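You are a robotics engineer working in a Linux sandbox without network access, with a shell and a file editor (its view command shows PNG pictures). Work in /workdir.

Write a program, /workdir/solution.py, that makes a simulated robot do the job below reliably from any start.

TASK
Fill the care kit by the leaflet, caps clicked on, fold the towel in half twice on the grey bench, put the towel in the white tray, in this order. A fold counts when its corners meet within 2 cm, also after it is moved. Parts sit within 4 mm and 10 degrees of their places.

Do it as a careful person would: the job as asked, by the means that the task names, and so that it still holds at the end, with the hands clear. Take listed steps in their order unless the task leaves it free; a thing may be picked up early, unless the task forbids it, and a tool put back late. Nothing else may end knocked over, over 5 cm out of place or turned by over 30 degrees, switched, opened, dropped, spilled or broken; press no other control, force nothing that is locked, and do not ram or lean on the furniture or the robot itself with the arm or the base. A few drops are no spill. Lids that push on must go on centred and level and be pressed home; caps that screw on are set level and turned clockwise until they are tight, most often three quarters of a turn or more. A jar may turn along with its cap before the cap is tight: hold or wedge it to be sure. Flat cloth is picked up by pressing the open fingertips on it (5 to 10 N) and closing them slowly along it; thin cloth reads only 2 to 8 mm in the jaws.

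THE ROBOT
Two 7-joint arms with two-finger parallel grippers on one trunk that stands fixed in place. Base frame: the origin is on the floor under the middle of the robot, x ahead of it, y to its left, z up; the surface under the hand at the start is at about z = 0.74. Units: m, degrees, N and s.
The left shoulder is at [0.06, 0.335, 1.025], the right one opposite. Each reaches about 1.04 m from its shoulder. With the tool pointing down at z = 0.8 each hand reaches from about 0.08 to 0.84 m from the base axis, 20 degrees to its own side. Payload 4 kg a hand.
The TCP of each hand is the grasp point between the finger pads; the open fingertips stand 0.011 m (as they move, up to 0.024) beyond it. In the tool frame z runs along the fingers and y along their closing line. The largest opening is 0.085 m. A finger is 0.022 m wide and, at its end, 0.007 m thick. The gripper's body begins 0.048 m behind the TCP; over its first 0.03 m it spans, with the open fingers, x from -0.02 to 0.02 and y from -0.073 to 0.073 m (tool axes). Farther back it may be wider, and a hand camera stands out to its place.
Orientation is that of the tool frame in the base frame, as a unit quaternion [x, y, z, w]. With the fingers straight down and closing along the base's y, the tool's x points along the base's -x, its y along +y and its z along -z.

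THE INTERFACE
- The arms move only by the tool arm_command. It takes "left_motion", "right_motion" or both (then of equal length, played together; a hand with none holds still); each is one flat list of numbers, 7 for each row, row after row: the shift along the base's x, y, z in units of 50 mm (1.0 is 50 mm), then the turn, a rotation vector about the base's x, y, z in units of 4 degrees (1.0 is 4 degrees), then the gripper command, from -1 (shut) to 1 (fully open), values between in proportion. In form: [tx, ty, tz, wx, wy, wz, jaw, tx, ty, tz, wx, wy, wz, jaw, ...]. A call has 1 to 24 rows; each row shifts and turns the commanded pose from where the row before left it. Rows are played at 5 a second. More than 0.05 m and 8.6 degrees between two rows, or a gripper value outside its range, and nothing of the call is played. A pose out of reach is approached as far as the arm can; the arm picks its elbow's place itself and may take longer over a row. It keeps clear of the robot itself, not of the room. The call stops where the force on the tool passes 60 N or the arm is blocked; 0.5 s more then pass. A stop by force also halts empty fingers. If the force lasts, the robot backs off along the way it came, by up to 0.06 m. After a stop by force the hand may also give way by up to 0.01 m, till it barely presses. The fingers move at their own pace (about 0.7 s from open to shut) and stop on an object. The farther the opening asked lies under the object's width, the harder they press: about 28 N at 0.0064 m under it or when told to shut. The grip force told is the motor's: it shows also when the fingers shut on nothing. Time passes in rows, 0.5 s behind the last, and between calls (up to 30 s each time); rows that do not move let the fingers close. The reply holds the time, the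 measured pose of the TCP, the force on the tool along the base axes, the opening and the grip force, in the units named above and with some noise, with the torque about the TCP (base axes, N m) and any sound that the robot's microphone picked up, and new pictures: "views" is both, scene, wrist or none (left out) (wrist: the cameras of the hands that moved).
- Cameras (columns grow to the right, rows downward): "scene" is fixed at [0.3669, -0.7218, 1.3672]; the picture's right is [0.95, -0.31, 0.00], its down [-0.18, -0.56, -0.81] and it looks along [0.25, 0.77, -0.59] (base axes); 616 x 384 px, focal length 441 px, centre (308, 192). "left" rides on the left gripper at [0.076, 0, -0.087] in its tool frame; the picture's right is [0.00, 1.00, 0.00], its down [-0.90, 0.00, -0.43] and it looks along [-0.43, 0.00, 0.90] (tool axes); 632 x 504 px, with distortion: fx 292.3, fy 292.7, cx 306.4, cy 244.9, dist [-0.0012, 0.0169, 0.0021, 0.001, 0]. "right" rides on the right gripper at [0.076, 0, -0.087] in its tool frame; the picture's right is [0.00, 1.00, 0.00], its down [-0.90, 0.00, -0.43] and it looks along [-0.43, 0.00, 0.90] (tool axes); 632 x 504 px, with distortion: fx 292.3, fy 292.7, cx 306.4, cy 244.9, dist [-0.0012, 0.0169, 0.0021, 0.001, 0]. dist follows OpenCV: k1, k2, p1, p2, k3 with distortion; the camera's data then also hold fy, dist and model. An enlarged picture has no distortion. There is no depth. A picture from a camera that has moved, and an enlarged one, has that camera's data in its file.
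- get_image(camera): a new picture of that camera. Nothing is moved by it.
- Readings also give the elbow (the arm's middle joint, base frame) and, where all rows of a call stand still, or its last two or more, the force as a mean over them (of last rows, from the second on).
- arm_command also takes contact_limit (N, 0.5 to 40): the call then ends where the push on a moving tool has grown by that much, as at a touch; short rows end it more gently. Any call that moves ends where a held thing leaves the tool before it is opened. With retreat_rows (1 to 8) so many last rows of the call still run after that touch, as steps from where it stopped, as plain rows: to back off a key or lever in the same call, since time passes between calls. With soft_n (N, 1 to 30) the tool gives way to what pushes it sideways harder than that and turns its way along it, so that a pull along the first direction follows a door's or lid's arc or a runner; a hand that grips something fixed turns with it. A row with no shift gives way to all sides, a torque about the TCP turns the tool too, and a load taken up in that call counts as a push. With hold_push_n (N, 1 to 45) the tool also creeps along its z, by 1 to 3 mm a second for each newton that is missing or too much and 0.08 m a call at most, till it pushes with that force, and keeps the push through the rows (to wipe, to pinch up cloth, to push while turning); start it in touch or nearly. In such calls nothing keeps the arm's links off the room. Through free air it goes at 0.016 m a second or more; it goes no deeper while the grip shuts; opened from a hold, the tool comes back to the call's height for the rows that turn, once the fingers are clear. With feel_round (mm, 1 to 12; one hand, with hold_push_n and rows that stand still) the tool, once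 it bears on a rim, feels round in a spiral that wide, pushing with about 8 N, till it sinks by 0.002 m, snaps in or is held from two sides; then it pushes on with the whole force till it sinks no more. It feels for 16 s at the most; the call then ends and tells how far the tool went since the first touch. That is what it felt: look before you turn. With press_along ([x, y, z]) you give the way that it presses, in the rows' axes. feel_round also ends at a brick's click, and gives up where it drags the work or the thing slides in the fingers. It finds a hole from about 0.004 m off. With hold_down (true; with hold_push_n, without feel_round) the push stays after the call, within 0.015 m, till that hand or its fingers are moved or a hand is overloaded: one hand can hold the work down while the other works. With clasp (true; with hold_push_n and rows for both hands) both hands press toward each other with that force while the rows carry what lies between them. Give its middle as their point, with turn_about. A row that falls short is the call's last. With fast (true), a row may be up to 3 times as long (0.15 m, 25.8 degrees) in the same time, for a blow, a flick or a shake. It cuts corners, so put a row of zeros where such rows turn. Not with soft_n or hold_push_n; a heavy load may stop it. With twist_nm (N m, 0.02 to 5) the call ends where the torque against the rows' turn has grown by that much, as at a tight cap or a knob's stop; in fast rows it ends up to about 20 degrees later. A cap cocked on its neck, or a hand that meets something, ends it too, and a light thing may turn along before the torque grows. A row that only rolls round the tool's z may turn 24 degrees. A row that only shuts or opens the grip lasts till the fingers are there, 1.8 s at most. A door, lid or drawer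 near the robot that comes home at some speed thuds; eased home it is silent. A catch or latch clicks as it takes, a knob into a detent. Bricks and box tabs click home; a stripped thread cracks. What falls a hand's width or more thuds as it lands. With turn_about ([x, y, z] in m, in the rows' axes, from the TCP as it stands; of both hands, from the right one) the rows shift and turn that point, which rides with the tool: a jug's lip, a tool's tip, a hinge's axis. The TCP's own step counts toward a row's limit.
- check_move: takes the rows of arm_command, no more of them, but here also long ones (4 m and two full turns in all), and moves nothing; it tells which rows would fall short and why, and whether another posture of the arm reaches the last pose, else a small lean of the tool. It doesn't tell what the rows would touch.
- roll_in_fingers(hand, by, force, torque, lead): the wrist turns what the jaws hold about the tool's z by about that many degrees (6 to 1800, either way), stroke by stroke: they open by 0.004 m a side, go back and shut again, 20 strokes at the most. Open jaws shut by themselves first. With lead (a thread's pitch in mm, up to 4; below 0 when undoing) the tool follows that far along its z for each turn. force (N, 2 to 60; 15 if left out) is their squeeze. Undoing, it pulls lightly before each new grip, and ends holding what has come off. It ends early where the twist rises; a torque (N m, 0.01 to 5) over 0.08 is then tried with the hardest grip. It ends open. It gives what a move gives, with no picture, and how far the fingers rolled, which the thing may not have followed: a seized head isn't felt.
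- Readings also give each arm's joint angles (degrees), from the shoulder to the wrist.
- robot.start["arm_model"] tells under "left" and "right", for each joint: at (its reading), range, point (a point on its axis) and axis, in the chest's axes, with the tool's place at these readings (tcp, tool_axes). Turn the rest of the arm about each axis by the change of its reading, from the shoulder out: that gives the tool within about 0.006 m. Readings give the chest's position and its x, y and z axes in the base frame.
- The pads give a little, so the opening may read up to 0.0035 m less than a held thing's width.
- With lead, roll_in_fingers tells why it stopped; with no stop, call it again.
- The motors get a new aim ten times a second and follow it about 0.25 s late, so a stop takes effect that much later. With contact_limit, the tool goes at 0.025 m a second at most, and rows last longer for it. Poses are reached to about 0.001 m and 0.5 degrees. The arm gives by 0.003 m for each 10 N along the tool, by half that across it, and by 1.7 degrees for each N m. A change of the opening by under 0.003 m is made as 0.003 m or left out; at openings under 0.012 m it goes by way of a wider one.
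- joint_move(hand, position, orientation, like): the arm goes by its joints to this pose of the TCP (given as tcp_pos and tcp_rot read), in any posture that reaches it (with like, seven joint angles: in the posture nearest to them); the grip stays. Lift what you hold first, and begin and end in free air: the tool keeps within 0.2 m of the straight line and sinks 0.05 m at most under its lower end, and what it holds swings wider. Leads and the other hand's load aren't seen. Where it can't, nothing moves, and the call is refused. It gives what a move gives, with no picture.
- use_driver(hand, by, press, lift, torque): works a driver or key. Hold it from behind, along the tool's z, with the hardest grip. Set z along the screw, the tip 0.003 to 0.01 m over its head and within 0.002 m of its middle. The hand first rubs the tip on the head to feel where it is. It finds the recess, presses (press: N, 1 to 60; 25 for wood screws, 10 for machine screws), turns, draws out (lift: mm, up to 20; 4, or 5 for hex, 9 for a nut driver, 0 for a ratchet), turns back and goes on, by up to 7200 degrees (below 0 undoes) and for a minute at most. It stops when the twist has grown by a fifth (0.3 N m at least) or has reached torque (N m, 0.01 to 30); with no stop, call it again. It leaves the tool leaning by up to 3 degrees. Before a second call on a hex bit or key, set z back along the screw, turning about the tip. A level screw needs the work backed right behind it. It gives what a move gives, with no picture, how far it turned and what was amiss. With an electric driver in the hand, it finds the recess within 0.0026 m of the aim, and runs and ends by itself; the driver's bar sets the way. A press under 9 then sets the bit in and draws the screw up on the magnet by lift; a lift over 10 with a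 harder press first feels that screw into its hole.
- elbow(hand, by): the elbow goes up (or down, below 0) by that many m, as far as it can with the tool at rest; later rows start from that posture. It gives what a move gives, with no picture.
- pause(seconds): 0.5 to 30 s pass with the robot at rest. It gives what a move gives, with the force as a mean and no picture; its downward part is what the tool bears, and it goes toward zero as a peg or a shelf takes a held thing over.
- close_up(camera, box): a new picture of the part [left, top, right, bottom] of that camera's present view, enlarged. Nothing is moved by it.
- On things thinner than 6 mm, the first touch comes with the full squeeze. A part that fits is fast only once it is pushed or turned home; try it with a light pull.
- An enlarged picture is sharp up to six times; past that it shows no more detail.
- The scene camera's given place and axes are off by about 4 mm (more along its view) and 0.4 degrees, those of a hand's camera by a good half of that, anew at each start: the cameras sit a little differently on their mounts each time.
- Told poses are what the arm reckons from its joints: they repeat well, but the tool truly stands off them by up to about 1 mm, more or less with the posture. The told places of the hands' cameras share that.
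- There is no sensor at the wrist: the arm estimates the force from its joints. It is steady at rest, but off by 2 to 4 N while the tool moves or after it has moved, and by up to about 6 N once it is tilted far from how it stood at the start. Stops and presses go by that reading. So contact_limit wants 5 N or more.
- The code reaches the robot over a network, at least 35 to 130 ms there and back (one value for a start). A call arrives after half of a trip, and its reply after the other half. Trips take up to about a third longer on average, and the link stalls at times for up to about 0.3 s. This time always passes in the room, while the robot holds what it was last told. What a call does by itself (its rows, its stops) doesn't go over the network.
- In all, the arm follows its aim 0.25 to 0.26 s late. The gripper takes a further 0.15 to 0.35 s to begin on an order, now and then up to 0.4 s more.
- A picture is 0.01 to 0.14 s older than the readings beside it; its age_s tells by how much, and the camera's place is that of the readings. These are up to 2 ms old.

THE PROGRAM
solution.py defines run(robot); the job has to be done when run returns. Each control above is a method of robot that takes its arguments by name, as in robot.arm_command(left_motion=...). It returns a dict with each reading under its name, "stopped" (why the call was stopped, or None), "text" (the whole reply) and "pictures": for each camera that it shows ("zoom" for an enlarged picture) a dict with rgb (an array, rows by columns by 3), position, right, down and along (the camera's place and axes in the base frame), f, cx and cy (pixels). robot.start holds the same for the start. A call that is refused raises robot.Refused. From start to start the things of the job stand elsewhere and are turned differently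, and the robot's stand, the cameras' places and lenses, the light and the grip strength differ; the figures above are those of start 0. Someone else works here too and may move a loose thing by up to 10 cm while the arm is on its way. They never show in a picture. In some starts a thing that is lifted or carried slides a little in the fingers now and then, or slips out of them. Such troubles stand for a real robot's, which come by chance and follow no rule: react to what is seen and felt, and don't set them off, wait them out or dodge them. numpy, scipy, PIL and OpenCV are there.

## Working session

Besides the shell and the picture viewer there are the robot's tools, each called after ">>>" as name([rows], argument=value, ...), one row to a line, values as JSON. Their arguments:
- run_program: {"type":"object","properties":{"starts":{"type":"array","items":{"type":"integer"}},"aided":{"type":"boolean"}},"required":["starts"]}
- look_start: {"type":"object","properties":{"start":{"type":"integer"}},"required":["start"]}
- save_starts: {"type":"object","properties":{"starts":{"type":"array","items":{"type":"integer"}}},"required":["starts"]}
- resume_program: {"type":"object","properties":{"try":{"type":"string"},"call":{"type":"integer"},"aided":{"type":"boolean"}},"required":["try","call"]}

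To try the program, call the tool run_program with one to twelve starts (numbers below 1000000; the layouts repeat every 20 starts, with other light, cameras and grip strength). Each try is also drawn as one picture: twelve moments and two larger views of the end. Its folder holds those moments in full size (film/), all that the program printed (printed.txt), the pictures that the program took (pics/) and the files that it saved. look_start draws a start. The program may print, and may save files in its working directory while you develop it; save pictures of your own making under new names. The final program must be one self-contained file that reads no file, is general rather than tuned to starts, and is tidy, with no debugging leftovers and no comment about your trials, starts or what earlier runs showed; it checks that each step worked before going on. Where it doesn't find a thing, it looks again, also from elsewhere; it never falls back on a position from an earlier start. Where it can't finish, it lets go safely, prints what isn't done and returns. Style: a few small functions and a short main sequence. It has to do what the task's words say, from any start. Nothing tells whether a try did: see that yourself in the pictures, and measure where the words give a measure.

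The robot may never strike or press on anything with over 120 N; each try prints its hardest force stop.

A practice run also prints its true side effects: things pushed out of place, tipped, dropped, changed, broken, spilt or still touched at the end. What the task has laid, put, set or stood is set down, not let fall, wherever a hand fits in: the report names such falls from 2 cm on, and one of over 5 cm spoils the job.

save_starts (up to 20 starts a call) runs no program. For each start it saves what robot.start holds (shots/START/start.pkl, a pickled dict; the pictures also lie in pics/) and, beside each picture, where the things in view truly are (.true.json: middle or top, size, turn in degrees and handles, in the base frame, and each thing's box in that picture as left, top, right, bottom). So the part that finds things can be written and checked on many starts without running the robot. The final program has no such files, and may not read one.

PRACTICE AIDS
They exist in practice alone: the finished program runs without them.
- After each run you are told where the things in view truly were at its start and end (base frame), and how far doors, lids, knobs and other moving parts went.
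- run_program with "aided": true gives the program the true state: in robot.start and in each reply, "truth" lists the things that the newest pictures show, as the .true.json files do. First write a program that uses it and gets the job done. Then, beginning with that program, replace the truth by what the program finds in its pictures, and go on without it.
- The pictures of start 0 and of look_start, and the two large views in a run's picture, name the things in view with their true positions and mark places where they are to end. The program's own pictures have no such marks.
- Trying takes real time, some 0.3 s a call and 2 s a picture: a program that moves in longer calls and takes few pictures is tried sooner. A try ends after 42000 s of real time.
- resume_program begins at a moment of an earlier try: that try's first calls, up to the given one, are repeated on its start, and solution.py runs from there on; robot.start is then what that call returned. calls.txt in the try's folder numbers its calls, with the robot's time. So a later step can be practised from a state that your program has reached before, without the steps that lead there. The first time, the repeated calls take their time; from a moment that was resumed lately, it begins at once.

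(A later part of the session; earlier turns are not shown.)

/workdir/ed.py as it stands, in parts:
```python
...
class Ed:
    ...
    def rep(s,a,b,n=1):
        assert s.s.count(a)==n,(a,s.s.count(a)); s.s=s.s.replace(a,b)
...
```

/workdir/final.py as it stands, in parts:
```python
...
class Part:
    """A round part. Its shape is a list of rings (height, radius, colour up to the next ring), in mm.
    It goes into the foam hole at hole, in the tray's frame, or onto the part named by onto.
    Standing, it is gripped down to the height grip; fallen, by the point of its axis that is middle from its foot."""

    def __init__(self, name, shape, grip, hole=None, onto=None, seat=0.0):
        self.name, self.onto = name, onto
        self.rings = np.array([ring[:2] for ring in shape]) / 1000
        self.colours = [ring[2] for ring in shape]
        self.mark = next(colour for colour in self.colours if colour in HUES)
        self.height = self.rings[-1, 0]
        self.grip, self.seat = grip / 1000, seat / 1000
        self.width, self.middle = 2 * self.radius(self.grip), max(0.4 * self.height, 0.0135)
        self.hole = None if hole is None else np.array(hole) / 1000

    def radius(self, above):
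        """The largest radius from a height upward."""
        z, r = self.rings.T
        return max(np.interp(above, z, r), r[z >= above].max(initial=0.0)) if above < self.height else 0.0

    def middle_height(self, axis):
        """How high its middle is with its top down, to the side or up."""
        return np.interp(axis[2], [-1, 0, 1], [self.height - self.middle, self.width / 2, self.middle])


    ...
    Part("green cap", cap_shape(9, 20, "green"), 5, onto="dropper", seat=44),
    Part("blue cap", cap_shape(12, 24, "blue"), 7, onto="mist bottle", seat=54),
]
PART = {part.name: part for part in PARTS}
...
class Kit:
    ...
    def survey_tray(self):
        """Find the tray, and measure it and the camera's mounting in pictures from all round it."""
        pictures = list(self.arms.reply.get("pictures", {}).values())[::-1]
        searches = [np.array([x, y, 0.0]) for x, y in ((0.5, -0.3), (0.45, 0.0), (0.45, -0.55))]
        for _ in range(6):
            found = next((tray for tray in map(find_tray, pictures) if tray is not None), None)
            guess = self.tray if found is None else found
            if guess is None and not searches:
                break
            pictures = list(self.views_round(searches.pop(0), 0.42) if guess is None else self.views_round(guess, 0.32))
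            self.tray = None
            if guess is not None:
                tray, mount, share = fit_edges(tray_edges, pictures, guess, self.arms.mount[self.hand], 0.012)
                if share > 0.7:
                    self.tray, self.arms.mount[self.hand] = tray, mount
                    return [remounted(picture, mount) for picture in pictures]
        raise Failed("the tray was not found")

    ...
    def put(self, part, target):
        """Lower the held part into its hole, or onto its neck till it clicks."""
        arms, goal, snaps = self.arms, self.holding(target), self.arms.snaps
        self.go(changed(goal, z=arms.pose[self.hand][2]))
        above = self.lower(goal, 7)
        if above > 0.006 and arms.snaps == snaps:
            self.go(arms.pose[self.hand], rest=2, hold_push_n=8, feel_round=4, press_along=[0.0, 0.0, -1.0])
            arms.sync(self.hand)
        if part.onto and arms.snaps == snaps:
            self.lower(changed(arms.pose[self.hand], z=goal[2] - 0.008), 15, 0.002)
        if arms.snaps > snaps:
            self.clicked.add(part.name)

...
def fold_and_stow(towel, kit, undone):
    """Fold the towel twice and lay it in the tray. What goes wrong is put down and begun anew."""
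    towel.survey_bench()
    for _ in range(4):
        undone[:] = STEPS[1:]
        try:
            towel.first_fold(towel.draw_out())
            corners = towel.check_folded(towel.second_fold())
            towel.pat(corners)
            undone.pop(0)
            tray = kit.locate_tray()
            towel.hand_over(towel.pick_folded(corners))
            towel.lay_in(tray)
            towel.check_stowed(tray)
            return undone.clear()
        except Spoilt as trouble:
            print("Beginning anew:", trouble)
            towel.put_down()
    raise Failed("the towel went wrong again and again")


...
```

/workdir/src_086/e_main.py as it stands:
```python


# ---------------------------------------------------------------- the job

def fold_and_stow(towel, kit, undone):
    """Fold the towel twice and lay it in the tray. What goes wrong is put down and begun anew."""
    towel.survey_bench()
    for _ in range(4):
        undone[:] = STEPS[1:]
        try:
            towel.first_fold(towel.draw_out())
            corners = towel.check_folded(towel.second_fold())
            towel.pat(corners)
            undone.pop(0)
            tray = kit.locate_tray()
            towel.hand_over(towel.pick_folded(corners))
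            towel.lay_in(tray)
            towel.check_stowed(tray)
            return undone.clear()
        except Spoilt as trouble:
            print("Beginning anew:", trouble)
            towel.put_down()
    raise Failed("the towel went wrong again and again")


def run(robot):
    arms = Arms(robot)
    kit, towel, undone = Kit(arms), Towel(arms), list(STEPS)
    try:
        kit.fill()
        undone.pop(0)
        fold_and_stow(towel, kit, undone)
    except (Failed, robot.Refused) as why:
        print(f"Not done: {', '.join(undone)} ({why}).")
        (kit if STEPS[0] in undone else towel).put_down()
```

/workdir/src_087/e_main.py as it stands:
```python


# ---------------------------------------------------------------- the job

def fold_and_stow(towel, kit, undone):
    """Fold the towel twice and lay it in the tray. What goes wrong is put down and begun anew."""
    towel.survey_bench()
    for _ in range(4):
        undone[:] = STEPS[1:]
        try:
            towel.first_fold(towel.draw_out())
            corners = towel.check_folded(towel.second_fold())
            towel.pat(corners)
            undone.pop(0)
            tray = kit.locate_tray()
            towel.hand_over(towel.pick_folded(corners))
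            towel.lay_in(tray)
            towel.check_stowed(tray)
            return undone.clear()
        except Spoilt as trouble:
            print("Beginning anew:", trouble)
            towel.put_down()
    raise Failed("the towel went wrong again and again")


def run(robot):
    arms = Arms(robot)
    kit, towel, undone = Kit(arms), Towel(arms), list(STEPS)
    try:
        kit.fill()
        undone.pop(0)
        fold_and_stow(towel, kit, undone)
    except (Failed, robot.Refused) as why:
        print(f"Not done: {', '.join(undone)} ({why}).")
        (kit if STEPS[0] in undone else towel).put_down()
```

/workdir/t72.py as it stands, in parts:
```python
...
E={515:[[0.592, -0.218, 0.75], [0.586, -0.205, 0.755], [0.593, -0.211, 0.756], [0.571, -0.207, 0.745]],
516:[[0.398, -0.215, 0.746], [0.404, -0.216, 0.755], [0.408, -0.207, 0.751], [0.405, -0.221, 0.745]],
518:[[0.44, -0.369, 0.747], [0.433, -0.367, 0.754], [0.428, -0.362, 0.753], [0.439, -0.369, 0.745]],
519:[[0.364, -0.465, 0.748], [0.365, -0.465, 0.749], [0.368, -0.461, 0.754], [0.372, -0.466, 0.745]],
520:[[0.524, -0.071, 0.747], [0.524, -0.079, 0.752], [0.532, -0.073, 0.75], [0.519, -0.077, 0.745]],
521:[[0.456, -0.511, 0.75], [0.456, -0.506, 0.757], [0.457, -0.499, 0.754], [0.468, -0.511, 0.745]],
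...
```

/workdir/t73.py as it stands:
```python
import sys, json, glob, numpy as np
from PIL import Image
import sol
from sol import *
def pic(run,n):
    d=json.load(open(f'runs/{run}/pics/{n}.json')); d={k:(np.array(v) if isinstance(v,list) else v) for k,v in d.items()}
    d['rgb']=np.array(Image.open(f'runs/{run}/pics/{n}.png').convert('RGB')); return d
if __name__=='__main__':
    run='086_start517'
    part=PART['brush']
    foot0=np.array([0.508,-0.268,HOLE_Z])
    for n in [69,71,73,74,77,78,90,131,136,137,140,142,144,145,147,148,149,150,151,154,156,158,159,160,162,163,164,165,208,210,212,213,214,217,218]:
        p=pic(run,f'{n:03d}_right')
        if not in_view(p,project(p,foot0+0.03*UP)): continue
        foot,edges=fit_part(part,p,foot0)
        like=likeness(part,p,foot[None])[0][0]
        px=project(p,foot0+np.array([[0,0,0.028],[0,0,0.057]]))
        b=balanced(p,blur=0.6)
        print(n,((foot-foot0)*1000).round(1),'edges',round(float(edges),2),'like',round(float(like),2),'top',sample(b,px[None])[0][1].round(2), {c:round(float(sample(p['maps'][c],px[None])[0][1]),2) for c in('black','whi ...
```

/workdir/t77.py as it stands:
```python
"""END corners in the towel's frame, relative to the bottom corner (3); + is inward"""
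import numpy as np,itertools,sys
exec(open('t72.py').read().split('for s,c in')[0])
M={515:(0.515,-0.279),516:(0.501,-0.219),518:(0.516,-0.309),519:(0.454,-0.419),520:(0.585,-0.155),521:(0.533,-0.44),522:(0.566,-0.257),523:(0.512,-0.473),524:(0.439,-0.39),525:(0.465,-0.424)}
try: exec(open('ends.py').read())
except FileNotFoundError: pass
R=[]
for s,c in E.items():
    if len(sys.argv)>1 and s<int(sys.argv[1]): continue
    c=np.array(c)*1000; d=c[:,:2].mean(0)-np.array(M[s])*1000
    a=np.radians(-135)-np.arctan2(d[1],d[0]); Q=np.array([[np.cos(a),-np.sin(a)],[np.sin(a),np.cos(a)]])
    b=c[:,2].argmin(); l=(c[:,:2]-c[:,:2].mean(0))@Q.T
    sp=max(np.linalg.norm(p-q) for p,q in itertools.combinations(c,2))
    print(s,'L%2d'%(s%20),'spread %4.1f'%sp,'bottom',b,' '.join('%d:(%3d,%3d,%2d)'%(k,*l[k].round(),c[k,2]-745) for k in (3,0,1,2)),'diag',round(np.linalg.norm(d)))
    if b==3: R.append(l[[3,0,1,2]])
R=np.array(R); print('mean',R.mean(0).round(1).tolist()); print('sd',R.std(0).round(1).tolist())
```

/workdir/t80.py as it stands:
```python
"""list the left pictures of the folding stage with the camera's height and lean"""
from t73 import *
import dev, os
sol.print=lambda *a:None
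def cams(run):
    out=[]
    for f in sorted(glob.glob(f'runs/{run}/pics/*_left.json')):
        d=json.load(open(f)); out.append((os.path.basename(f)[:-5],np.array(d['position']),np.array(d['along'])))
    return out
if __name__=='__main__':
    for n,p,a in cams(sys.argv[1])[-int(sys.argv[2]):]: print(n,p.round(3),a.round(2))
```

```bash
cd /workdir; cp -r src src_088; python3 - <<'EOF'
from ed import Ed
with Ed('src/b_kit.py') as e:
    e.rep('''    Standing, it is gripped down to the height grip; fallen, by the point of its axis that is middle from its foot."""

    def __init__(self, name, shape, grip, hole=None, onto=None, seat=0.0):''','''    Standing, it is gripped down to the height grip; fallen, by the point of its axis that is middle from its foot.
    Within guided of its place it only needs a push; feeling round there would spin what it goes onto."""

    def __init__(self, name, shape, grip, hole=None, onto=None, seat=0.0, guided=6.0):''')
    e.rep("self.grip, self.seat = grip / 1000, seat / 1000","self.grip, self.seat, self.guided = grip / 1000, seat / 1000, guided / 1000")
    e.rep('onto="mist bottle", seat=54)','onto="mist bottle", seat=54, guided=11)')
    e.rep("if above > 0.006 and arms.snaps == snaps:","if above > part.guided and arms.snaps == snaps:")
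with Ed('src/e_main.py') as e:
    e.rep("for _ in range(4):","for _ in range(6):")
EOF
python3 make_final.py; cp final.py final_089.py; cp final.py solution.py; diff final_088.py final_089.py; python3 -c "import solution; print(solution.PART['blue cap'].guided)"
```

```text
never used: []
2003 lines; longest 163
408c408,409
<     Standing, it is gripped down to the height grip; fallen, by the point of its axis that is middle from its foot."""
---
>     Standing, it is gripped down to the height grip; fallen, by the point of its axis that is middle from its foot.
>     Within guided of its place it only needs a push; feeling round there would spin what it goes onto."""
410c411
<     def __init__(self, name, shape, grip, hole=None, onto=None, seat=0.0):
---
>     def __init__(self, name, shape, grip, hole=None, onto=None, seat=0.0, guided=6.0):
416c417
<         self.grip, self.seat = grip / 1000, seat / 1000
---
>         self.grip, self.seat, self.guided = grip / 1000, seat / 1000, guided / 1000
449c450
<     Part("blue cap", cap_shape(12, 24, "blue"), 7, onto="mist bottle", seat=54),
---
>     Part("blue cap", cap_shape(12, 24, "blue"), 7, onto="mist bottle", seat=54, guided=11),
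890c891
<         if above > 0.006 and arms.snaps == snaps:
---
>         if above > part.guided and arms.snaps == snaps:
1975c1976
<     for _ in range(4):
---
>     for _ in range(6):
0.011
```

>>> run_program(starts=[539,546,550,551,552,553,554,555,556,557,558,559], aided=false)

```text
start 539: the program ran to its end; ended at 695 s after 282 calls; force stops 0; side effects: none; picture: runs/089_start539/film.png
truly, at the start (base frame, m): white tray middle [0.488, -0.366, 0.751], turned -21.0 degrees; lens mist bottle middle [0.545, -0.384, 0.781], turned -21.0 degrees; black dust blower middle [0.438, -0.345, 0.79], turned -21.0 degrees; anti-fog dropper middle [0.411, -0.399, 0.774], turned -21.0 degrees; seal grease pot middle [0.467, -0.42, 0.761], turned -21.0 degrees; purple lens brush middle [0.523, -0.442, 0.773], turned -21.0 degrees; yellow swab tube middle [0.496, -0.365, 0.775], turned -21.0 degrees; blue mist cap middle [0.386, -0.449, 0.756], turned -21.0 degrees; green dropper cap middle [0.511, -0.497, 0.754], turned -21.0 degrees; orange grease lid middle [0.43, -0.466, 0.749], turned -21.0 degrees; purple brush cap middle [0.473, -0.482, 0.757], turned -21.0 degrees; towel middle [0.466, 0.15, 0.767], its own corners [[0.542, 0.08, 0.746], [0.562, 0.176, 0.741], [0.393, 0.19, 0.741], [0.406, 0.098, 0.741]], 29% lying open; grey bench top [0.648, -0.286, 0.74], turned 90.0 degrees; white tray top [0.468, -0.417, 0.744], turned -21.0 degrees; teal t-shirt middle [0.657, -0.806, 0.772], its own corners (two of the hem, then the upper outer ends) [[0.643, -0.721, 0.742], [0.661, -0.798, 0.741], [0.559, -0.854, 0.741], [0.731, -0.749, 0.741]], the middle of its top edge [0.629, -0.896, 0.742], 21% lying open
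truly, at the end (base frame, m): white tray middle [0.488, -0.373, 0.751], turned -21.0 degrees; lens mist bottle middle [0.474, -0.235, 0.783], turned -22.0 degrees; black dust blower middle [0.533, -0.258, 0.792], turned -21.0 degrees; anti-fog dropper middle [0.592, -0.281, 0.776], turned -21.0 degrees; seal grease pot middle [0.454, -0.285, 0.763], turned -21.0 degrees; purple lens brush middle [0.513, -0.31, 0.775], turned -14.0 degrees; yellow swab tube middle [0.573, -0.331, 0.777], turned -21.0 degrees; blue mist cap middle [0.474, -0.235, 0.812], turned -21.0 degrees; green dropper cap middle [0.592, -0.281, 0.8], turned -20.0 degrees; orange grease lid middle [0.454, -0.285, 0.78], turned -20.0 degrees; purple brush cap middle [0.513, -0.31, 0.795], turned -20.0 degrees; towel middle [0.455, -0.42, 0.753], its own corners [[0.366, -0.462, 0.75], [0.367, -0.467, 0.75], [0.368, -0.461, 0.752], [0.371, -0.465, 0.745]], 25% lying open; grey bench top [0.648, -0.286, 0.74], turned 90.0 degrees; white tray top [0.468, -0.425, 0.744], turned -21.0 degrees; care kit leaflet middle [0.77, -0.181, 0.873], turned -95.0 degrees

start 546: the program ran to its end; ended at 637 s after 283 calls; force stops 0; side effects: none; picture: runs/089_start546/film.png
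truly, at the start (base frame, m): white tray middle [0.565, -0.218, 0.751], turned -14.0 degrees; lens mist bottle middle [0.624, -0.229, 0.781], turned -14.0 degrees; black dust blower middle [0.513, -0.203, 0.79], turned -14.0 degrees; anti-fog dropper middle [0.493, -0.259, 0.774], turned -14.0 degrees; seal grease pot middle [0.551, -0.274, 0.761], turned -14.0 degrees; purple lens brush middle [0.609, -0.289, 0.773], turned -14.0 degrees; yellow swab tube middle [0.573, -0.216, 0.775], turned -14.0 degrees; blue mist cap middle [0.473, -0.312, 0.756], turned -14.0 degrees; green dropper cap middle [0.603, -0.345, 0.754], turned -14.0 degrees; orange grease lid middle [0.519, -0.324, 0.749], turned -14.0 degrees; purple brush cap middle [0.564, -0.335, 0.757], turned -14.0 degrees; towel middle [0.511, 0.222, 0.769], its own corners [[0.609, 0.171, 0.744], [0.582, 0.27, 0.741], [0.433, 0.236, 0.742], [0.469, 0.169, 0.741]], 29% lying open; grey bench top [0.748, -0.186, 0.74], turned 90.0 degrees; white tray top [0.552, -0.271, 0.744], turned -14.0 degrees; care kit leaflet middle [0.868, -0.064, 0.873], turned -91.0 degrees
truly, at the end (base frame, m): white tray middle [0.565, -0.218, 0.751], turned -14.0 degrees; lens mist bottle middle [0.534, -0.081, 0.783], turned -13.0 degrees; black dust blower middle [0.595, -0.098, 0.792], turned -14.0 degrees; anti-fog dropper middle [0.657, -0.113, 0.776], turned -11.0 degrees; seal grease pot middle [0.519, -0.134, 0.763], turned -15.0 degrees; purple lens brush middle [0.583, -0.151, 0.775], turned -13.0 degrees; yellow swab tube middle [0.644, -0.166, 0.777], turned -15.0 degrees; blue mist cap middle [0.534, -0.081, 0.812], turned -13.0 degrees; green dropper cap middle [0.657, -0.113, 0.8], turned -14.0 degrees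; orange grease lid middle [0.519, -0.134, 0.78], turned -14.0 degrees; purple brush cap middle [0.583, -0.151, 0.795], turned -15.0 degrees; towel middle [0.543, -0.267, 0.75], its own corners [[0.454, -0.315, 0.747], [0.46, -0.32, 0.753], [0.455, -0.316, 0.753], [0.456, -0.316, 0.745]], 27% lying open; grey bench top [0.748, -0.186, 0.74], turned 90.0 degrees; white tray top [0.552, -0.271, 0.744], turned -14.0 degrees; care kit leaflet middle [0.868, -0.064, 0.873], turned -91.0 degrees

start 550: the program ran to its end; ended at 620 s after 275 calls; force stops 0; side effects: none; picture: runs/089_start550/film.png
truly, at the start (base frame, m): white tray middle [0.36, -0.478, 0.751], turned 17.0 degrees; lens mist bottle middle [0.416, -0.456, 0.781], turned 17.0 degrees; black dust blower middle [0.308, -0.492, 0.79], turned 17.0 degrees; anti-fog dropper middle [0.32, -0.551, 0.774], turned 17.0 degrees; seal grease pot middle [0.377, -0.533, 0.761], turned 17.0 degrees; purple lens brush middle [0.435, -0.516, 0.773], turned 17.0 degrees; yellow swab tube middle [0.366, -0.472, 0.775], turned 17.0 degrees; blue mist cap middle [0.33, -0.606, 0.756], turned 17.0 degrees; green dropper cap middle [0.459, -0.567, 0.754], turned 17.0 degrees; orange grease lid middle [0.375, -0.592, 0.749], turned 17.0 degrees; purple brush cap middle [0.42, -0.579, 0.757], turned 17.0 degrees; towel middle [0.396, -0.045, 0.769], its own corners [[0.502, -0.065, 0.744], [0.443, 0.029, 0.741], [0.315, -0.055, 0.741], [0.375, -0.122, 0.741]], 28% lying open; grey bench top [0.598, -0.386, 0.74], turned 90.0 degrees; white tray top [0.376, -0.53, 0.744], turned 17.0 degrees; care kit leaflet middle [0.721, -0.253, 0.873], turned -98.0 degrees
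truly, at the end (base frame, m): white tray middle [0.361, -0.478, 0.751], turned 17.0 degrees; lens mist bottle middle [0.262, -0.378, 0.783], turned 17.0 degrees; black dust blower middle [0.324, -0.36, 0.792], turned 18.0 degrees; anti-fog dropper middle [0.386, -0.34, 0.776], turned 18.0 degrees; seal grease pot middle [0.279, -0.429, 0.763], turned 18.0 degrees; purple lens brush middle [0.341, -0.414, 0.775], turned 27.0 degrees; yellow swab tube middle [0.402, -0.392, 0.777], turned 17.0 degrees; blue mist cap middle [0.262, -0.378, 0.812], turned 17.0 degrees; green dropper cap middle [0.386, -0.34, 0.8], turned 16.0 degrees; orange grease lid middle [0.279, -0.429, 0.78], turned 16.0 degrees; purple brush cap middle [0.341, -0.414, 0.795], turned 20.0 degrees; towel middle [0.377, -0.513, 0.755], its own corners [[0.283, -0.476, 0.749], [0.283, -0.484, 0.75], [0.288, -0.481, 0.752], [0.285, -0.478, 0.745]], 26% lying open; grey bench top [0.598, -0.386, 0.74], turned 90.0 degrees; white tray top [0.377, -0.53, 0.744], turned 17.0 degrees; care kit leaflet middle [0.721, -0.253, 0.873], turned -98.0 degrees

start 551: the program ran to its end; ended at 614 s after 270 calls; force stops 0; side effects: none; picture: runs/089_start551/film.png
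truly, at the start (base frame, m): white tray middle [0.417, -0.382, 0.751], turned 165.0 degrees; lens mist bottle middle [0.358, -0.371, 0.781], turned 165.0 degrees; black dust blower middle [0.469, -0.398, 0.79], turned 165.0 degrees; anti-fog dropper middle [0.49, -0.342, 0.774], turned 165.0 degrees; seal grease pot middle [0.432, -0.326, 0.761], turned 165.0 degrees; purple lens brush middle [0.374, -0.311, 0.773], turned 165.0 degrees; yellow swab tube middle [0.409, -0.384, 0.775], turned 165.0 degrees; blue mist cap middle [0.51, -0.289, 0.756], turned 165.0 degrees; green dropper cap middle [0.381, -0.255, 0.754], turned 165.0 degrees; orange grease lid middle [0.465, -0.277, 0.749], turned 165.0 degrees; purple brush cap middle [0.419, -0.265, 0.757], turned 165.0 degrees; towel middle [0.366, 0.024, 0.766], its own corners [[0.445, -0.044, 0.741], [0.458, 0.054, 0.741], [0.29, 0.058, 0.741], [0.308, -0.03, 0.741]], 28% lying open; grey bench top [0.598, -0.386, 0.74], turned 90.0 degrees; white tray top [0.431, -0.329, 0.744], turned 165.0 degrees; care kit leaflet middle [0.726, -0.322, 0.873], turned -86.0 degrees
truly, at the end (base frame, m): white tray middle [0.417, -0.382, 0.751], turned 165.0 degrees; lens mist bottle middle [0.446, -0.519, 0.783], turned 165.0 degrees; black dust blower middle [0.386, -0.502, 0.792], turned 165.0 degrees; anti-fog dropper middle [0.323, -0.485, 0.776], turned 165.0 degrees; seal grease pot middle [0.46, -0.467, 0.763], turned 168.0 degrees; purple lens brush middle [0.401, -0.448, 0.775], turned 166.0 degrees; yellow swab tube middle [0.338, -0.435, 0.777], turned 165.0 degrees; blue mist cap middle [0.446, -0.519, 0.812], turned 165.0 degrees; green dropper cap middle [0.323, -0.485, 0.8], turned 164.0 degrees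; orange grease lid middle [0.46, -0.467, 0.78], turned 166.0 degrees; purple brush cap middle [0.401, -0.448, 0.795], turned 165.0 degrees; towel middle [0.44, -0.327, 0.75], its own corners [[0.525, -0.275, 0.75], [0.537, -0.289, 0.746], [0.533, -0.285, 0.75], [0.524, -0.282, 0.745]], 28% lying open; grey bench top [0.598, -0.386, 0.74], turned 90.0 degrees; white tray top [0.431, -0.329, 0.744], turned 165.0 degrees; care kit leaflet middle [0.726, -0.322, 0.873], turned -86.0 degrees

start 552: the program ran to its end; ended at 641 s after 281 calls; force stops 0; side effects: none; picture: runs/089_start552/film.png
truly, at the start (base frame, m): white tray middle [0.419, -0.351, 0.751], turned -99.0 degrees; lens mist bottle middle [0.414, -0.411, 0.781], turned -99.0 degrees; black dust blower middle [0.43, -0.298, 0.79], turned -99.0 degrees; anti-fog dropper middle [0.371, -0.282, 0.774], turned -99.0 degrees; seal grease pot middle [0.362, -0.342, 0.761], turned -99.0 degrees; purple lens brush middle [0.352, -0.401, 0.773], turned -99.0 degrees; yellow swab tube middle [0.422, -0.358, 0.775], turned -99.0 degrees; blue mist cap middle [0.317, -0.268, 0.756], turned -99.0 degrees; green dropper cap middle [0.296, -0.4, 0.754], turned -99.0 degrees; orange grease lid middle [0.31, -0.314, 0.749], turned -99.0 degrees; purple brush cap middle [0.302, -0.361, 0.757], turned -99.0 degrees; towel middle [0.463, 0.112, 0.769], its own corners [[0.533, 0.032, 0.743], [0.544, 0.137, 0.741], [0.391, 0.149, 0.742], [0.4, 0.061, 0.741]], 28% lying open; grey bench top [0.598, -0.336, 0.74], turned 90.0 degrees; white tray top [0.365, -0.342, 0.744], turned -99.0 degrees; care kit leaflet middle [0.721, -0.206, 0.873], turned -85.0 degrees
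truly, at the end (base frame, m): white tray middle [0.42, -0.351, 0.751], turned -99.0 degrees; lens mist bottle middle [0.553, -0.308, 0.783], turned -101.0 degrees; black dust blower middle [0.543, -0.37, 0.792], turned -99.0 degrees; anti-fog dropper middle [0.532, -0.433, 0.776], turned -98.0 degrees; seal grease pot middle [0.5, -0.299, 0.763], turned -97.0 degrees; purple lens brush middle [0.487, -0.363, 0.775], turned -99.0 degrees; blue mist cap middle [0.553, -0.308, 0.812], turned -98.0 degrees; green dropper cap middle [0.532, -0.433, 0.8], turned -90.0 degrees; orange grease lid middle [0.5, -0.299, 0.78], turned -92.0 degrees; purple brush cap middle [0.487, -0.363, 0.795], turned -100.0 degrees; towel middle [0.352, -0.336, 0.756], its own corners [[0.275, -0.398, 0.746], [0.284, -0.404, 0.755], [0.28, -0.396, 0.753], [0.277, -0.393, 0.745]], 24% lying open; grey bench top [0.598, -0.336, 0.74], turned 90.0 degrees; white tray top [0.365, -0.342, 0.744], turned -99.0 degrees

start 553: the program ran to its end; ended at 636 s after 281 calls; force stops 0; side effects: none; picture: runs/089_start553/film.png
truly, at the start (base frame, m): white tray middle [0.503, -0.4, 0.751], turned -90.0 degrees; lens mist bottle middle [0.507, -0.46, 0.781], turned -90.0 degrees; black dust blower middle [0.505, -0.346, 0.79], turned -90.0 degrees; anti-fog dropper middle [0.445, -0.34, 0.774], turned -90.0 degrees; seal grease pot middle [0.445, -0.4, 0.761], turned -90.0 degrees; purple lens brush middle [0.445, -0.46, 0.773], turned -90.0 degrees; yellow swab tube middle [0.507, -0.407, 0.775], turned -90.0 degrees; blue mist cap middle [0.389, -0.334, 0.756], turned -90.0 degrees; green dropper cap middle [0.389, -0.468, 0.754], turned -90.0 degrees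; orange grease lid middle [0.389, -0.381, 0.749], turned -90.0 degrees; purple brush cap middle [0.389, -0.428, 0.757], turned -90.0 degrees; towel middle [0.531, 0.025, 0.768], its own corners [[0.625, -0.022, 0.744], [0.596, 0.074, 0.741], [0.448, 0.036, 0.741], [0.487, -0.046, 0.741]], 29% lying open; grey bench top [0.698, -0.336, 0.74], turned 90.0 degrees; white tray top [0.448, -0.4, 0.744], turned -90.0 degrees; teal t-shirt middle [0.708, -0.856, 0.772], its own corners (two of the hem, then the upper outer ends) [[0.693, -0.77, 0.742], [0.712, -0.847, 0.741], [0.609, -0.904, 0.741], [0.782, -0.799, 0.741]], the middle of its top edge [0.68, -0.945, 0.742], 21% lying open
truly, at the end (base frame, m): white tray middle [0.504, -0.4, 0.751], turned -90.0 degrees; lens mist bottle middle [0.628, -0.336, 0.783], turned -89.0 degrees; black dust blower middle [0.628, -0.4, 0.792], turned -90.0 degrees; anti-fog dropper middle [0.628, -0.465, 0.776], turned -90.0 degrees; seal grease pot middle [0.575, -0.335, 0.763], turned -90.0 degrees; purple lens brush middle [0.572, -0.399, 0.775], turned -87.0 degrees; yellow swab tube middle [0.574, -0.464, 0.777], turned -90.0 degrees; blue mist cap middle [0.628, -0.336, 0.812], turned -90.0 degrees; green dropper cap middle [0.628, -0.465, 0.8], turned -90.0 degrees; orange grease lid middle [0.575, -0.335, 0.78], turned -90.0 degrees; purple brush cap middle [0.572, -0.399, 0.795], turned -89.0 degrees; towel middle [0.435, -0.401, 0.75], its own corners [[0.37, -0.478, 0.747], [0.358, -0.471, 0.754], [0.36, -0.466, 0.753], [0.372, -0.471, 0.745]], 26% lying open; grey bench top [0.698, -0.336, 0.74], turned 90.0 degrees; white tray top [0.449, -0.4, 0.744], turned -90.0 degrees

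start 554: the program ran to its end; ended at 1117 s after 489 calls; force stops 0; side effects: none; picture: runs/089_start554/film.png
truly, at the start (base frame, m): white tray middle [0.515, -0.288, 0.751], turned 178.0 degrees; lens mist bottle middle [0.455, -0.29, 0.781], turned 178.0 degrees; black dust blower middle [0.569, -0.291, 0.79], turned 178.0 degrees; anti-fog dropper middle [0.577, -0.232, 0.774], turned 178.0 degrees; seal grease pot middle [0.517, -0.23, 0.761], turned 178.0 degrees; purple lens brush middle [0.457, -0.228, 0.773], turned 178.0 degrees; yellow swab tube middle [0.508, -0.292, 0.775], turned 178.0 degrees; blue mist cap middle [0.584, -0.176, 0.756], turned 178.0 degrees; green dropper cap middle [0.45, -0.172, 0.754], turned 178.0 degrees; orange grease lid middle [0.537, -0.174, 0.749], turned 178.0 degrees; purple brush cap middle [0.49, -0.173, 0.757], turned 178.0 degrees; towel middle [0.496, 0.072, 0.771], its own corners [[0.602, 0.046, 0.741], [0.551, 0.141, 0.741], [0.421, 0.068, 0.742], [0.473, 0.018, 0.741]], 29% lying open; grey bench top [0.698, -0.286, 0.74], turned 90.0 degrees; white tray top [0.517, -0.233, 0.744], turned 178.0 degrees; care kit leaflet middle [0.827, -0.171, 0.873], turned -87.0 degrees
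truly, at the end (base frame, m): white tray middle [0.516, -0.288, 0.751], turned 179.0 degrees; lens mist bottle middle [0.577, -0.413, 0.783], turned 178.0 degrees; black dust blower middle [0.512, -0.411, 0.792], turned 179.0 degrees; anti-fog dropper middle [0.447, -0.409, 0.776], turned 179.0 degrees; seal grease pot middle [0.578, -0.36, 0.763], turned -178.0 degrees; purple lens brush middle [0.514, -0.357, 0.775], turned 178.0 degrees; yellow swab tube middle [0.449, -0.356, 0.777], turned 179.0 degrees; blue mist cap middle [0.577, -0.413, 0.812], turned 179.0 degrees; green dropper cap middle [0.447, -0.409, 0.8], turned 179.0 degrees; orange grease lid middle [0.578, -0.36, 0.78], turned 179.0 degrees; purple brush cap middle [0.514, -0.357, 0.795], turned 179.0 degrees; towel middle [0.533, -0.237, 0.751], its own corners [[0.615, -0.167, 0.745], [0.594, -0.164, 0.745], [0.608, -0.174, 0.75], [0.605, -0.164, 0.754]], 27% lying open; grey bench top [0.698, -0.286, 0.74], turned 90.0 degrees; white tray top [0.517, -0.233, 0.744], turned 179.0 degrees; care kit leaflet middle [0.827, -0.171, 0.873], turned -87.0 degrees
Beginning anew: the right hand did not get the corner
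Beginning anew: the corners are not clean

start 555: the program ran to its end; ended at 628 s after 274 calls; force stops 0; side effects: none; picture: runs/089_start555/film.png
truly, at the start (base frame, m): white tray middle [0.511, -0.341, 0.751], turned -175.0 degrees; lens mist bottle middle [0.452, -0.35, 0.781], turned -175.0 degrees; black dust blower middle [0.565, -0.338, 0.79], turned -175.0 degrees; anti-fog dropper middle [0.566, -0.278, 0.774], turned -175.0 degrees; seal grease pot middle [0.506, -0.283, 0.761], turned -175.0 degrees; purple lens brush middle [0.447, -0.288, 0.773], turned -175.0 degrees; yellow swab tube middle [0.504, -0.345, 0.775], turned -175.0 degrees; blue mist cap middle [0.568, -0.222, 0.756], turned -175.0 degrees; green dropper cap middle [0.434, -0.233, 0.754], turned -175.0 degrees; orange grease lid middle [0.521, -0.226, 0.749], turned -175.0 degrees; purple brush cap middle [0.474, -0.229, 0.757], turned -175.0 degrees; towel middle [0.483, 0.056, 0.769], its own corners [[0.567, -0.013, 0.741], [0.558, 0.096, 0.741], [0.41, 0.082, 0.742], [0.431, 0.009, 0.741]], 29% lying open; grey bench top [0.648, -0.336, 0.74], turned 90.0 degrees; white tray top [0.507, -0.286, 0.744], turned -175.0 degrees; care kit leaflet middle [0.773, -0.239, 0.873], turned -85.0 degrees; teal t-shirt middle [0.658, -0.856, 0.772], its own corners (two of the hem, then the upper outer ends) [[0.643, -0.77, 0.742], [0.662, -0.847, 0.741], [0.559, -0.904, 0.741], [0.732, -0.799, 0.741]], the middle of its top edge [0.63, -0.946, 0.742], 21% lying open
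truly, at the end (base frame, m): white tray middle [0.511, -0.341, 0.751], turned -175.0 degrees; lens mist bottle middle [0.585, -0.46, 0.783], turned -174.0 degrees; black dust blower middle [0.521, -0.465, 0.792], turned -175.0 degrees; anti-fog dropper middle [0.457, -0.47, 0.776], turned -175.0 degrees; seal grease pot middle [0.58, -0.405, 0.763], turned -175.0 degrees; purple lens brush middle [0.517, -0.408, 0.775], turned -175.0 degrees; yellow swab tube middle [0.453, -0.416, 0.777], turned -175.0 degrees; blue mist cap middle [0.585, -0.46, 0.812], turned -175.0 degrees; green dropper cap middle [0.457, -0.47, 0.8], turned -175.0 degrees; orange grease lid middle [0.58, -0.405, 0.78], turned -175.0 degrees; purple brush cap middle [0.517, -0.408, 0.795], turned -176.0 degrees; towel middle [0.516, -0.283, 0.75], its own corners [[0.58, -0.206, 0.749], [0.574, -0.222, 0.75], [0.587, -0.211, 0.749], [0.574, -0.208, 0.745]], 27% lying open; grey bench top [0.648, -0.336, 0.74], turned 90.0 degrees; white tray top [0.507, -0.286, 0.744], turned -175.0 degrees; care kit leaflet middle [0.774, -0.239, 0.873], turned -85.0 degrees

start 556: the program ran to its end; ended at 726 s after 307 calls; force stops 0; side effects: none; picture: runs/089_start556/film.png
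truly, at the start (base frame, m): white tray middle [0.538, -0.286, 0.751], turned -148.0 degrees; lens mist bottle middle [0.49, -0.321, 0.781], turned -148.0 degrees; black dust blower middle [0.585, -0.259, 0.79], turned -148.0 degrees; anti-fog dropper middle [0.559, -0.205, 0.774], turned -148.0 degrees; seal grease pot middle [0.508, -0.237, 0.761], turned -148.0 degrees; purple lens brush middle [0.457, -0.269, 0.773], turned -148.0 degrees; yellow swab tube middle [0.535, -0.293, 0.775], turned -148.0 degrees; blue mist cap middle [0.534, -0.154, 0.756], turned -148.0 degrees; green dropper cap middle [0.42, -0.225, 0.754], turned -148.0 degrees; orange grease lid middle [0.494, -0.179, 0.749], turned -148.0 degrees; purple brush cap middle [0.454, -0.204, 0.757], turned -148.0 degrees; towel middle [0.635, 0.043, 0.769], its own corners [[0.728, -0.009, 0.744], [0.707, 0.091, 0.741], [0.554, 0.055, 0.742], [0.591, -0.024, 0.741]], 28% lying open; grey bench top [0.748, -0.336, 0.74], turned 90.0 degrees; white tray top [0.509, -0.239, 0.744], turned -148.0 degrees
truly, at the end (base frame, m): white tray middle [0.539, -0.286, 0.751], turned -148.0 degrees; black dust blower middle [0.605, -0.391, 0.792], turned -147.0 degrees; anti-fog dropper middle [0.55, -0.425, 0.776], turned 175.0 degrees; seal grease pot middle [0.63, -0.313, 0.763], turned -148.0 degrees; purple lens brush middle [0.575, -0.344, 0.775], turned -148.0 degrees; yellow swab tube middle [0.521, -0.381, 0.777], turned -148.0 degrees; blue mist cap middle [0.659, -0.358, 0.812], turned -148.0 degrees; green dropper cap middle [0.55, -0.425, 0.8], turned -148.0 degrees; purple brush cap middle [0.575, -0.344, 0.795], turned -147.0 degrees; towel middle [0.501, -0.22, 0.754], its own corners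 [[0.401, -0.22, 0.747], [0.403, -0.226, 0.756], [0.406, -0.215, 0.753], [0.405, -0.224, 0.745]], 26% lying open; white tray top [0.51, -0.24, 0.744], turned -148.0 degrees; care kit leaflet middle [0.868, -0.2, 0.873], turned -90.0 degrees

start 557: the program ran to its end; ended at 612 s after 272 calls; force stops 0; side effects: none; picture: runs/089_start557/film.png
truly, at the start (base frame, m): white tray middle [0.55, -0.323, 0.751], turned 31.0 degrees; lens mist bottle middle [0.599, -0.288, 0.781], turned 31.0 degrees; black dust blower middle [0.503, -0.349, 0.79], turned 31.0 degrees; anti-fog dropper middle [0.529, -0.404, 0.774], turned 31.0 degrees; seal grease pot middle [0.58, -0.372, 0.761], turned 31.0 degrees; purple lens brush middle [0.632, -0.341, 0.773], turned 31.0 degrees; yellow swab tube middle [0.554, -0.316, 0.775], turned 31.0 degrees; blue mist cap middle [0.553, -0.454, 0.756], turned 31.0 degrees; green dropper cap middle [0.667, -0.385, 0.754], turned 31.0 degrees; orange grease lid middle [0.593, -0.43, 0.749], turned 31.0 degrees; purple brush cap middle [0.633, -0.406, 0.757], turned 31.0 degrees; towel middle [0.6, 0.142, 0.771], its own corners [[0.697, 0.094, 0.744], [0.667, 0.192, 0.741], [0.521, 0.15, 0.742], [0.561, 0.069, 0.741]], 28% lying open; grey bench top [0.748, -0.236, 0.74], turned 90.0 degrees; white tray top [0.579, -0.37, 0.744], turned 31.0 degrees
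truly, at the end (base frame, m): white tray middle [0.55, -0.323, 0.751], turned 31.0 degrees; lens mist bottle middle [0.431, -0.251, 0.783], turned 30.0 degrees; black dust blower middle [0.485, -0.217, 0.792], turned 31.0 degrees; anti-fog dropper middle [0.541, -0.183, 0.776], turned 31.0 degrees; seal grease pot middle [0.458, -0.297, 0.763], turned 32.0 degrees; purple lens brush middle [0.514, -0.264, 0.775], turned 32.0 degrees; yellow swab tube middle [0.568, -0.23, 0.777], turned 31.0 degrees; blue mist cap middle [0.431, -0.251, 0.812], turned 30.0 degrees; green dropper cap middle [0.541, -0.183, 0.8], turned 23.0 degrees; orange grease lid middle [0.458, -0.297, 0.78], turned 32.0 degrees; purple brush cap middle [0.514, -0.264, 0.795], turned 32.0 degrees; towel middle [0.57, -0.367, 0.75], its own corners [[0.473, -0.342, 0.749], [0.471, -0.346, 0.756], [0.475, -0.337, 0.754], [0.476, -0.348, 0.745]], 27% lying open; grey bench top [0.748, -0.236, 0.74], turned 90.0 degrees; white tray top [0.579, -0.37, 0.744], turned 31.0 degrees; care kit leaflet middle [0.872, -0.126, 0.873], turned -99.0 degrees

start 558: the program ran to its end; ended at 737 s after 324 calls; force stops 0; side effects: none; picture: runs/089_start558/film.png
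truly, at the start (base frame, m): white tray middle [0.531, -0.253, 0.751], turned -8.0 degrees; lens mist bottle middle [0.591, -0.258, 0.781], turned -8.0 degrees; black dust blower middle [0.478, -0.243, 0.79], turned -8.0 degrees; anti-fog dropper middle [0.463, -0.301, 0.774], turned -8.0 degrees; seal grease pot middle [0.523, -0.31, 0.761], turned -8.0 degrees; purple lens brush middle [0.582, -0.319, 0.773], turned -8.0 degrees; yellow swab tube middle [0.539, -0.25, 0.775], turned -8.0 degrees; blue mist cap middle [0.449, -0.356, 0.756], turned -8.0 degrees; green dropper cap middle [0.582, -0.376, 0.754], turned -8.0 degrees; orange grease lid middle [0.495, -0.363, 0.749], turned -8.0 degrees; purple brush cap middle [0.542, -0.37, 0.757], turned -8.0 degrees; towel middle [0.437, 0.196, 0.77], its own corners [[0.532, 0.142, 0.745], [0.509, 0.238, 0.741], [0.358, 0.21, 0.742], [0.391, 0.128, 0.741]], 29% lying open; grey bench top [0.648, -0.186, 0.74], turned 90.0 degrees; white tray top [0.523, -0.307, 0.744], turned -8.0 degrees; care kit leaflet middle [0.773, -0.064, 0.873], turned -88.0 degrees; teal t-shirt middle [0.658, -0.706, 0.772], its own corners (two of the hem, then the upper outer ends) [[0.643, -0.62, 0.742], [0.661, -0.697, 0.741], [0.559, -0.754, 0.741], [0.732, -0.649, 0.741]], the middle of its top edge [0.63, -0.796, 0.742], 21% lying open
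truly, at the end (base frame, m): white tray middle [0.531, -0.253, 0.751], turned -9.0 degrees; lens mist bottle middle [0.487, -0.12, 0.783], turned -7.0 degrees; black dust blower middle [0.551, -0.13, 0.792], turned -8.0 degrees; anti-fog dropper middle [0.613, -0.139, 0.776], turned -9.0 degrees; seal grease pot middle [0.478, -0.173, 0.763], turned -9.0 degrees; purple lens brush middle [0.541, -0.184, 0.775], turned -7.0 degrees; yellow swab tube middle [0.604, -0.192, 0.777], turned -8.0 degrees; blue mist cap middle [0.487, -0.12, 0.812], turned -9.0 degrees; green dropper cap middle [0.613, -0.139, 0.8], turned -8.0 degrees; orange grease lid middle [0.478, -0.173, 0.78], turned -8.0 degrees; purple brush cap middle [0.541, -0.184, 0.795], turned -8.0 degrees; towel middle [0.514, -0.295, 0.754], its own corners [[0.45, -0.378, 0.751], [0.437, -0.346, 0.75], [0.436, -0.343, 0.751], [0.444, -0.371, 0.745]], 26% lying open; grey bench top [0.648, -0.186, 0.74], turned 90.0 degrees; white tray top [0.523, -0.307, 0.744], turned -9.0 degrees; care kit leaflet middle [0.773, -0.064, 0.873], turned -88.0 degrees
Beginning anew: the towel's corner did not come along
Beginning anew: the towel's corner did not come along

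start 559: the program ran to its end; ended at 648 s after 269 calls; force stops 0; side effects: none; picture: runs/089_start559/film.png
truly, at the start (base frame, m): white tray middle [0.488, -0.366, 0.751], turned -21.0 degrees; lens mist bottle middle [0.545, -0.384, 0.781], turned -21.0 degrees; black dust blower middle [0.438, -0.345, 0.79], turned -21.0 degrees; anti-fog dropper middle [0.411, -0.399, 0.774], turned -21.0 degrees; seal grease pot middle [0.467, -0.42, 0.761], turned -21.0 degrees; purple lens brush middle [0.523, -0.442, 0.773], turned -21.0 degrees; yellow swab tube middle [0.496, -0.365, 0.775], turned -21.0 degrees; blue mist cap middle [0.386, -0.449, 0.756], turned -21.0 degrees; green dropper cap middle [0.511, -0.497, 0.754], turned -21.0 degrees; orange grease lid middle [0.43, -0.466, 0.749], turned -21.0 degrees; purple brush cap middle [0.473, -0.482, 0.757], turned -21.0 degrees; towel middle [0.466, 0.15, 0.767], its own corners [[0.542, 0.08, 0.746], [0.562, 0.176, 0.741], [0.393, 0.19, 0.741], [0.406, 0.098, 0.741]], 29% lying open; grey bench top [0.648, -0.286, 0.74], turned 90.0 degrees; white tray top [0.468, -0.417, 0.744], turned -21.0 degrees; care kit leaflet middle [0.77, -0.181, 0.873], turned -95.0 degrees
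truly, at the end (base frame, m): white tray middle [0.487, -0.363, 0.751], turned -21.0 degrees; lens mist bottle middle [0.472, -0.224, 0.783], turned -21.0 degrees; black dust blower middle [0.532, -0.247, 0.792], turned -20.0 degrees; anti-fog dropper middle [0.591, -0.268, 0.776], turned -21.0 degrees; seal grease pot middle [0.452, -0.274, 0.763], turned -20.0 degrees; purple lens brush middle [0.513, -0.299, 0.775], turned -20.0 degrees; yellow swab tube middle [0.573, -0.32, 0.777], turned -20.0 degrees; blue mist cap middle [0.472, -0.224, 0.812], turned -20.0 degrees; green dropper cap middle [0.591, -0.268, 0.8], turned -21.0 degrees; orange grease lid middle [0.452, -0.274, 0.78], turned -18.0 degrees; purple brush cap middle [0.513, -0.299, 0.795], turned -21.0 degrees; towel middle [0.455, -0.41, 0.752], its own corners [[0.368, -0.456, 0.747], [0.365, -0.456, 0.749], [0.369, -0.45, 0.751], [0.379, -0.469, 0.745]], 26% lying open; grey bench top [0.648, -0.286, 0.74], turned 90.0 degrees; white tray top [0.468, -0.414, 0.744], turned -21.0 degrees; care kit leaflet middle [0.77, -0.181, 0.873], turned -95.0 degrees
```

```bash
cd /workdir; cat >> ends.py <<'EOF'
E.update({550:[[0.283, -0.476, 0.749], [0.283, -0.484, 0.75], [0.288, -0.481, 0.752], [0.285, -0.478, 0.745]],
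551:[[0.525, -0.275, 0.75], [0.537, -0.289, 0.746], [0.533, -0.285, 0.75], [0.524, -0.282, 0.745]],
552:[[0.275, -0.398, 0.746], [0.284, -0.404, 0.755], [0.28, -0.396, 0.753], [0.277, -0.393, 0.745]],
553:[[0.37, -0.478, 0.747], [0.358, -0.471, 0.754], [0.36, -0.466, 0.753], [0.372, -0.471, 0.745]],
554:[[0.615, -0.167, 0.745], [0.594, -0.164, 0.745], [0.608, -0.174, 0.75], [0.605, -0.164, 0.754]],
555:[[0.58, -0.206, 0.749], [0.574, -0.222, 0.75], [0.587, -0.211, 0.749], [0.574, -0.208, 0.745]],
556:[[0.401, -0.22, 0.747], [0.403, -0.226, 0.756], [0.406, -0.215, 0.753], [0.405, -0.224, 0.745]],
557:[[0.473, -0.342, 0.749], [0.471, -0.346, 0.756], [0.475, -0.337, 0.754], [0.476, -0.348, 0.745]],
558:[[0.45, -0.378, 0.751], [0.437, -0.346, 0.75], [0.436, -0.343, 0.751], [0.444, -0.371, 0.745]],
559:[[0.368, -0.456, 0.747], [0.365, -0.456, 0.749], [0.369, -0.45, 0.751], [0.379, -0.469, 0.745]],
1539:[[0.366, -0.462, 0.75], [0.367, -0.467, 0.75], [0.368, -0.461, 0.752], [0.371, -0.465, 0.745]],
1546:[[0.454, -0.315, 0.747], [0.46, -0.32, 0.753], [0.455, -0.316, 0.753], [0.456, -0.316, 0.745]]})
M.update({550:(0.377,-0.513),551:(0.44,-0.327),552:(0.352,-0.336),553:(0.435,-0.401),554:(0.533,-0.237),555:(0.516,-0.283),556:(0.501,-0.22),557:(0.57,-0.367),558:(0.514,-0.295),559:(0.455,-0.41),1539:(0.455,-0.42),1546:(0.543,-0.267)})
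EOF
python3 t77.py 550
for s in 558 538 559 554; do echo $s; python3 t80.py 089_start$s 40 2>/dev/null | awk '{printf "%s(%s) ", substr($1,1,3), $4}'; echo; done; python3 t80.py 088_start538 40 | awk '{printf "%s(%s) ", substr($1,1,3), $4}'; echo; sed -n 8,150p runs/089_start556/calls.txt | awk 'NR>1 && $2-p>5.8 {printf "%s(%.0fs):%.1f ", $1,$2,$2-p} {p=$2} END {print ""}'
```

```text
550 L10 spread  8.2 bottom 3 3:( -1,  1, 0) 0:( -4,  0, 4) 1:(  3, -3, 5) 2:(  3,  2, 7) diag 98
551 L11 spread 18.9 bottom 3 3:(  6,  1, 0) 0:(  7, -6, 5) 1:( -9,  4, 1) 2:( -4,  1, 5) diag 100
552 L12 spread 16.4 bottom 3 3:( -2,  5, 0) 0:( -4, -1, 1) 1:(  6, -6,10) 2:(  1,  2, 8) diag 96
553 L13 spread 16.7 bottom 3 3:(  7,  0, 0) 0:(  5, -7, 2) 1:( -7,  1, 9) 2:( -5,  6, 8) diag 99
554 L14 spread 21.2 bottom 0 3:(  1, -3, 9) 0:( -9,  0, 0) 1:( 12, -3, 0) 2:( -3,  7, 5) diag 101
555 L15 spread 17.1 bottom 3 3:(  5, -4, 0) 0:( -2, -6, 4) 1:(  5, 10, 5) 2:( -8,  0, 4) diag 95
556 L16 spread 12.1 bottom 3 3:(  3, -1, 0) 0:( -3, -1, 2) 1:(  3, -4,11) 2:( -3,  6, 8) diag 97
557 L17 spread 14.2 bottom 3 3:(  5, -1, 0) 0:( -1,  0, 4) 1:(  1, -4,11) 2:( -5,  4, 9) diag 99
558 L18 spread 37.7 bottom 3 3:(  3,-11, 0) 0:(  9,-18, 6) 1:( -6, 13, 5) 2:( -7, 16, 6) diag 97
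559 L19 spread 22.3 bottom 3 3:( 11, -8, 0) 0:( -3,  1, 2) 1:( -6,  0, 4) 2:( -3,  7, 6) diag 97
1539 L19 spread  8.6 bottom 3 3:(  3,  0, 0) 0:( -2,  1, 5) 1:(  0, -3, 5) 2:( -1,  3, 7) diag 97
1546 L 6 spread  9.8 bottom 3 3:(  0,  1, 0) 0:( -3,  1, 2) 1:(  4, -2, 8) 2:( -1,  0, 8) diag 100
mean [[3.5, -1.6], [-0.0, -3.1], [-0.4, 0.5], [-3.0, 4.3]]
sd [[3.8, 4.4], [4.5, 5.5], [5.1, 5.8], [3.0, 4.4]]
558
000(1.091]) 139(1.202]) 141(1.258]) 142(0.997]) 143(0.998]) 144(0.997]) 145(1.188]) 147(1.188]) 150(0.922]) 165(1.191]) 166(0.979]) 183(0.981]) 189(0.981]) 208(1.19]) 209(0.979]) 225(0.978]) 231(0.978]) 237(1.189]) 238(0.979]) 254(0.98) 260(0.979]) 268(1.19) 269(0.98) 285(0.981]) 291(0.98) 303(0.853]) 304(0.856]) 310(1.191]) 311(0.978]) 318(0.979]) 319(0.978]) 330(1.039]) 344(1.039]) 
538

559
000(-0.023) 142(1.219]) 143(1.261]) 144(1.) 145(1.001]) 147(1.) 148(1.191]) 151(0.934]) 166(1.19) 167(0.978]) 184(0.979]) 190(0.978]) 206(1.189]) 207(0.978]) 223(0.978]) 230(0.978]) 242(0.852]) 243(0.855]) 251(1.191]) 252(0.979]) 260(0.98) 261(0.979]) 272(1.04) 285(1.04) 
554
182(1.19) 184(0.98) 200(0.98) 206(0.98) 222(1.19) 224(0.979]) 240(0.979]) 246(0.978]) 264(1.188]) 268(0.956]) 282(1.189]) 283(0.977]) 309(1.187]) 312(0.937]) 326(1.19) 330(0.942]) 343(1.19) 345(0.979]) 360(0.98) 367(0.98) 382(1.19) 383(0.979]) 398(0.978]) 405(0.979]) 411(0.979]) 424(0.981]) 435(0.852]) 436(0.854]) 444(1.19) 445(-0.014) 461(0.979]) 467(0.979]) 479(0.853]) 480(0.855]) 485(1.19) 486(0.978]) 493(0.979]) 494(0.979]) 505(1.039]) 518(1.04) 
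000(1.116]) 139(1.211]) 140(1.26) 141(0.998]) 142(1.) 144(0.999]) 145(1.191]) 146(1.19) 149(0.924]) 164(1.192]) 165(0.981]) 182(0.982]) 188(0.982]) 206(1.191]) 207(0.98) 224(0.98) 230(0.978]) 238(1.189]) 241(0.93) 255(1.192]) 256(0.981]) 272(0.98) 278(0.979]) 294(1.189]) 295(0.978]) 311(0.979]) 317(0.978]) 329(0.853]) 330(0.855]) 337(1.19) 338(0.979]) 346(0.979]) 347(0.979]) 358(1.039]) 371(1.039]) 
39(115s):17.0 106(251s):8.0 128(305s):8.5 
```

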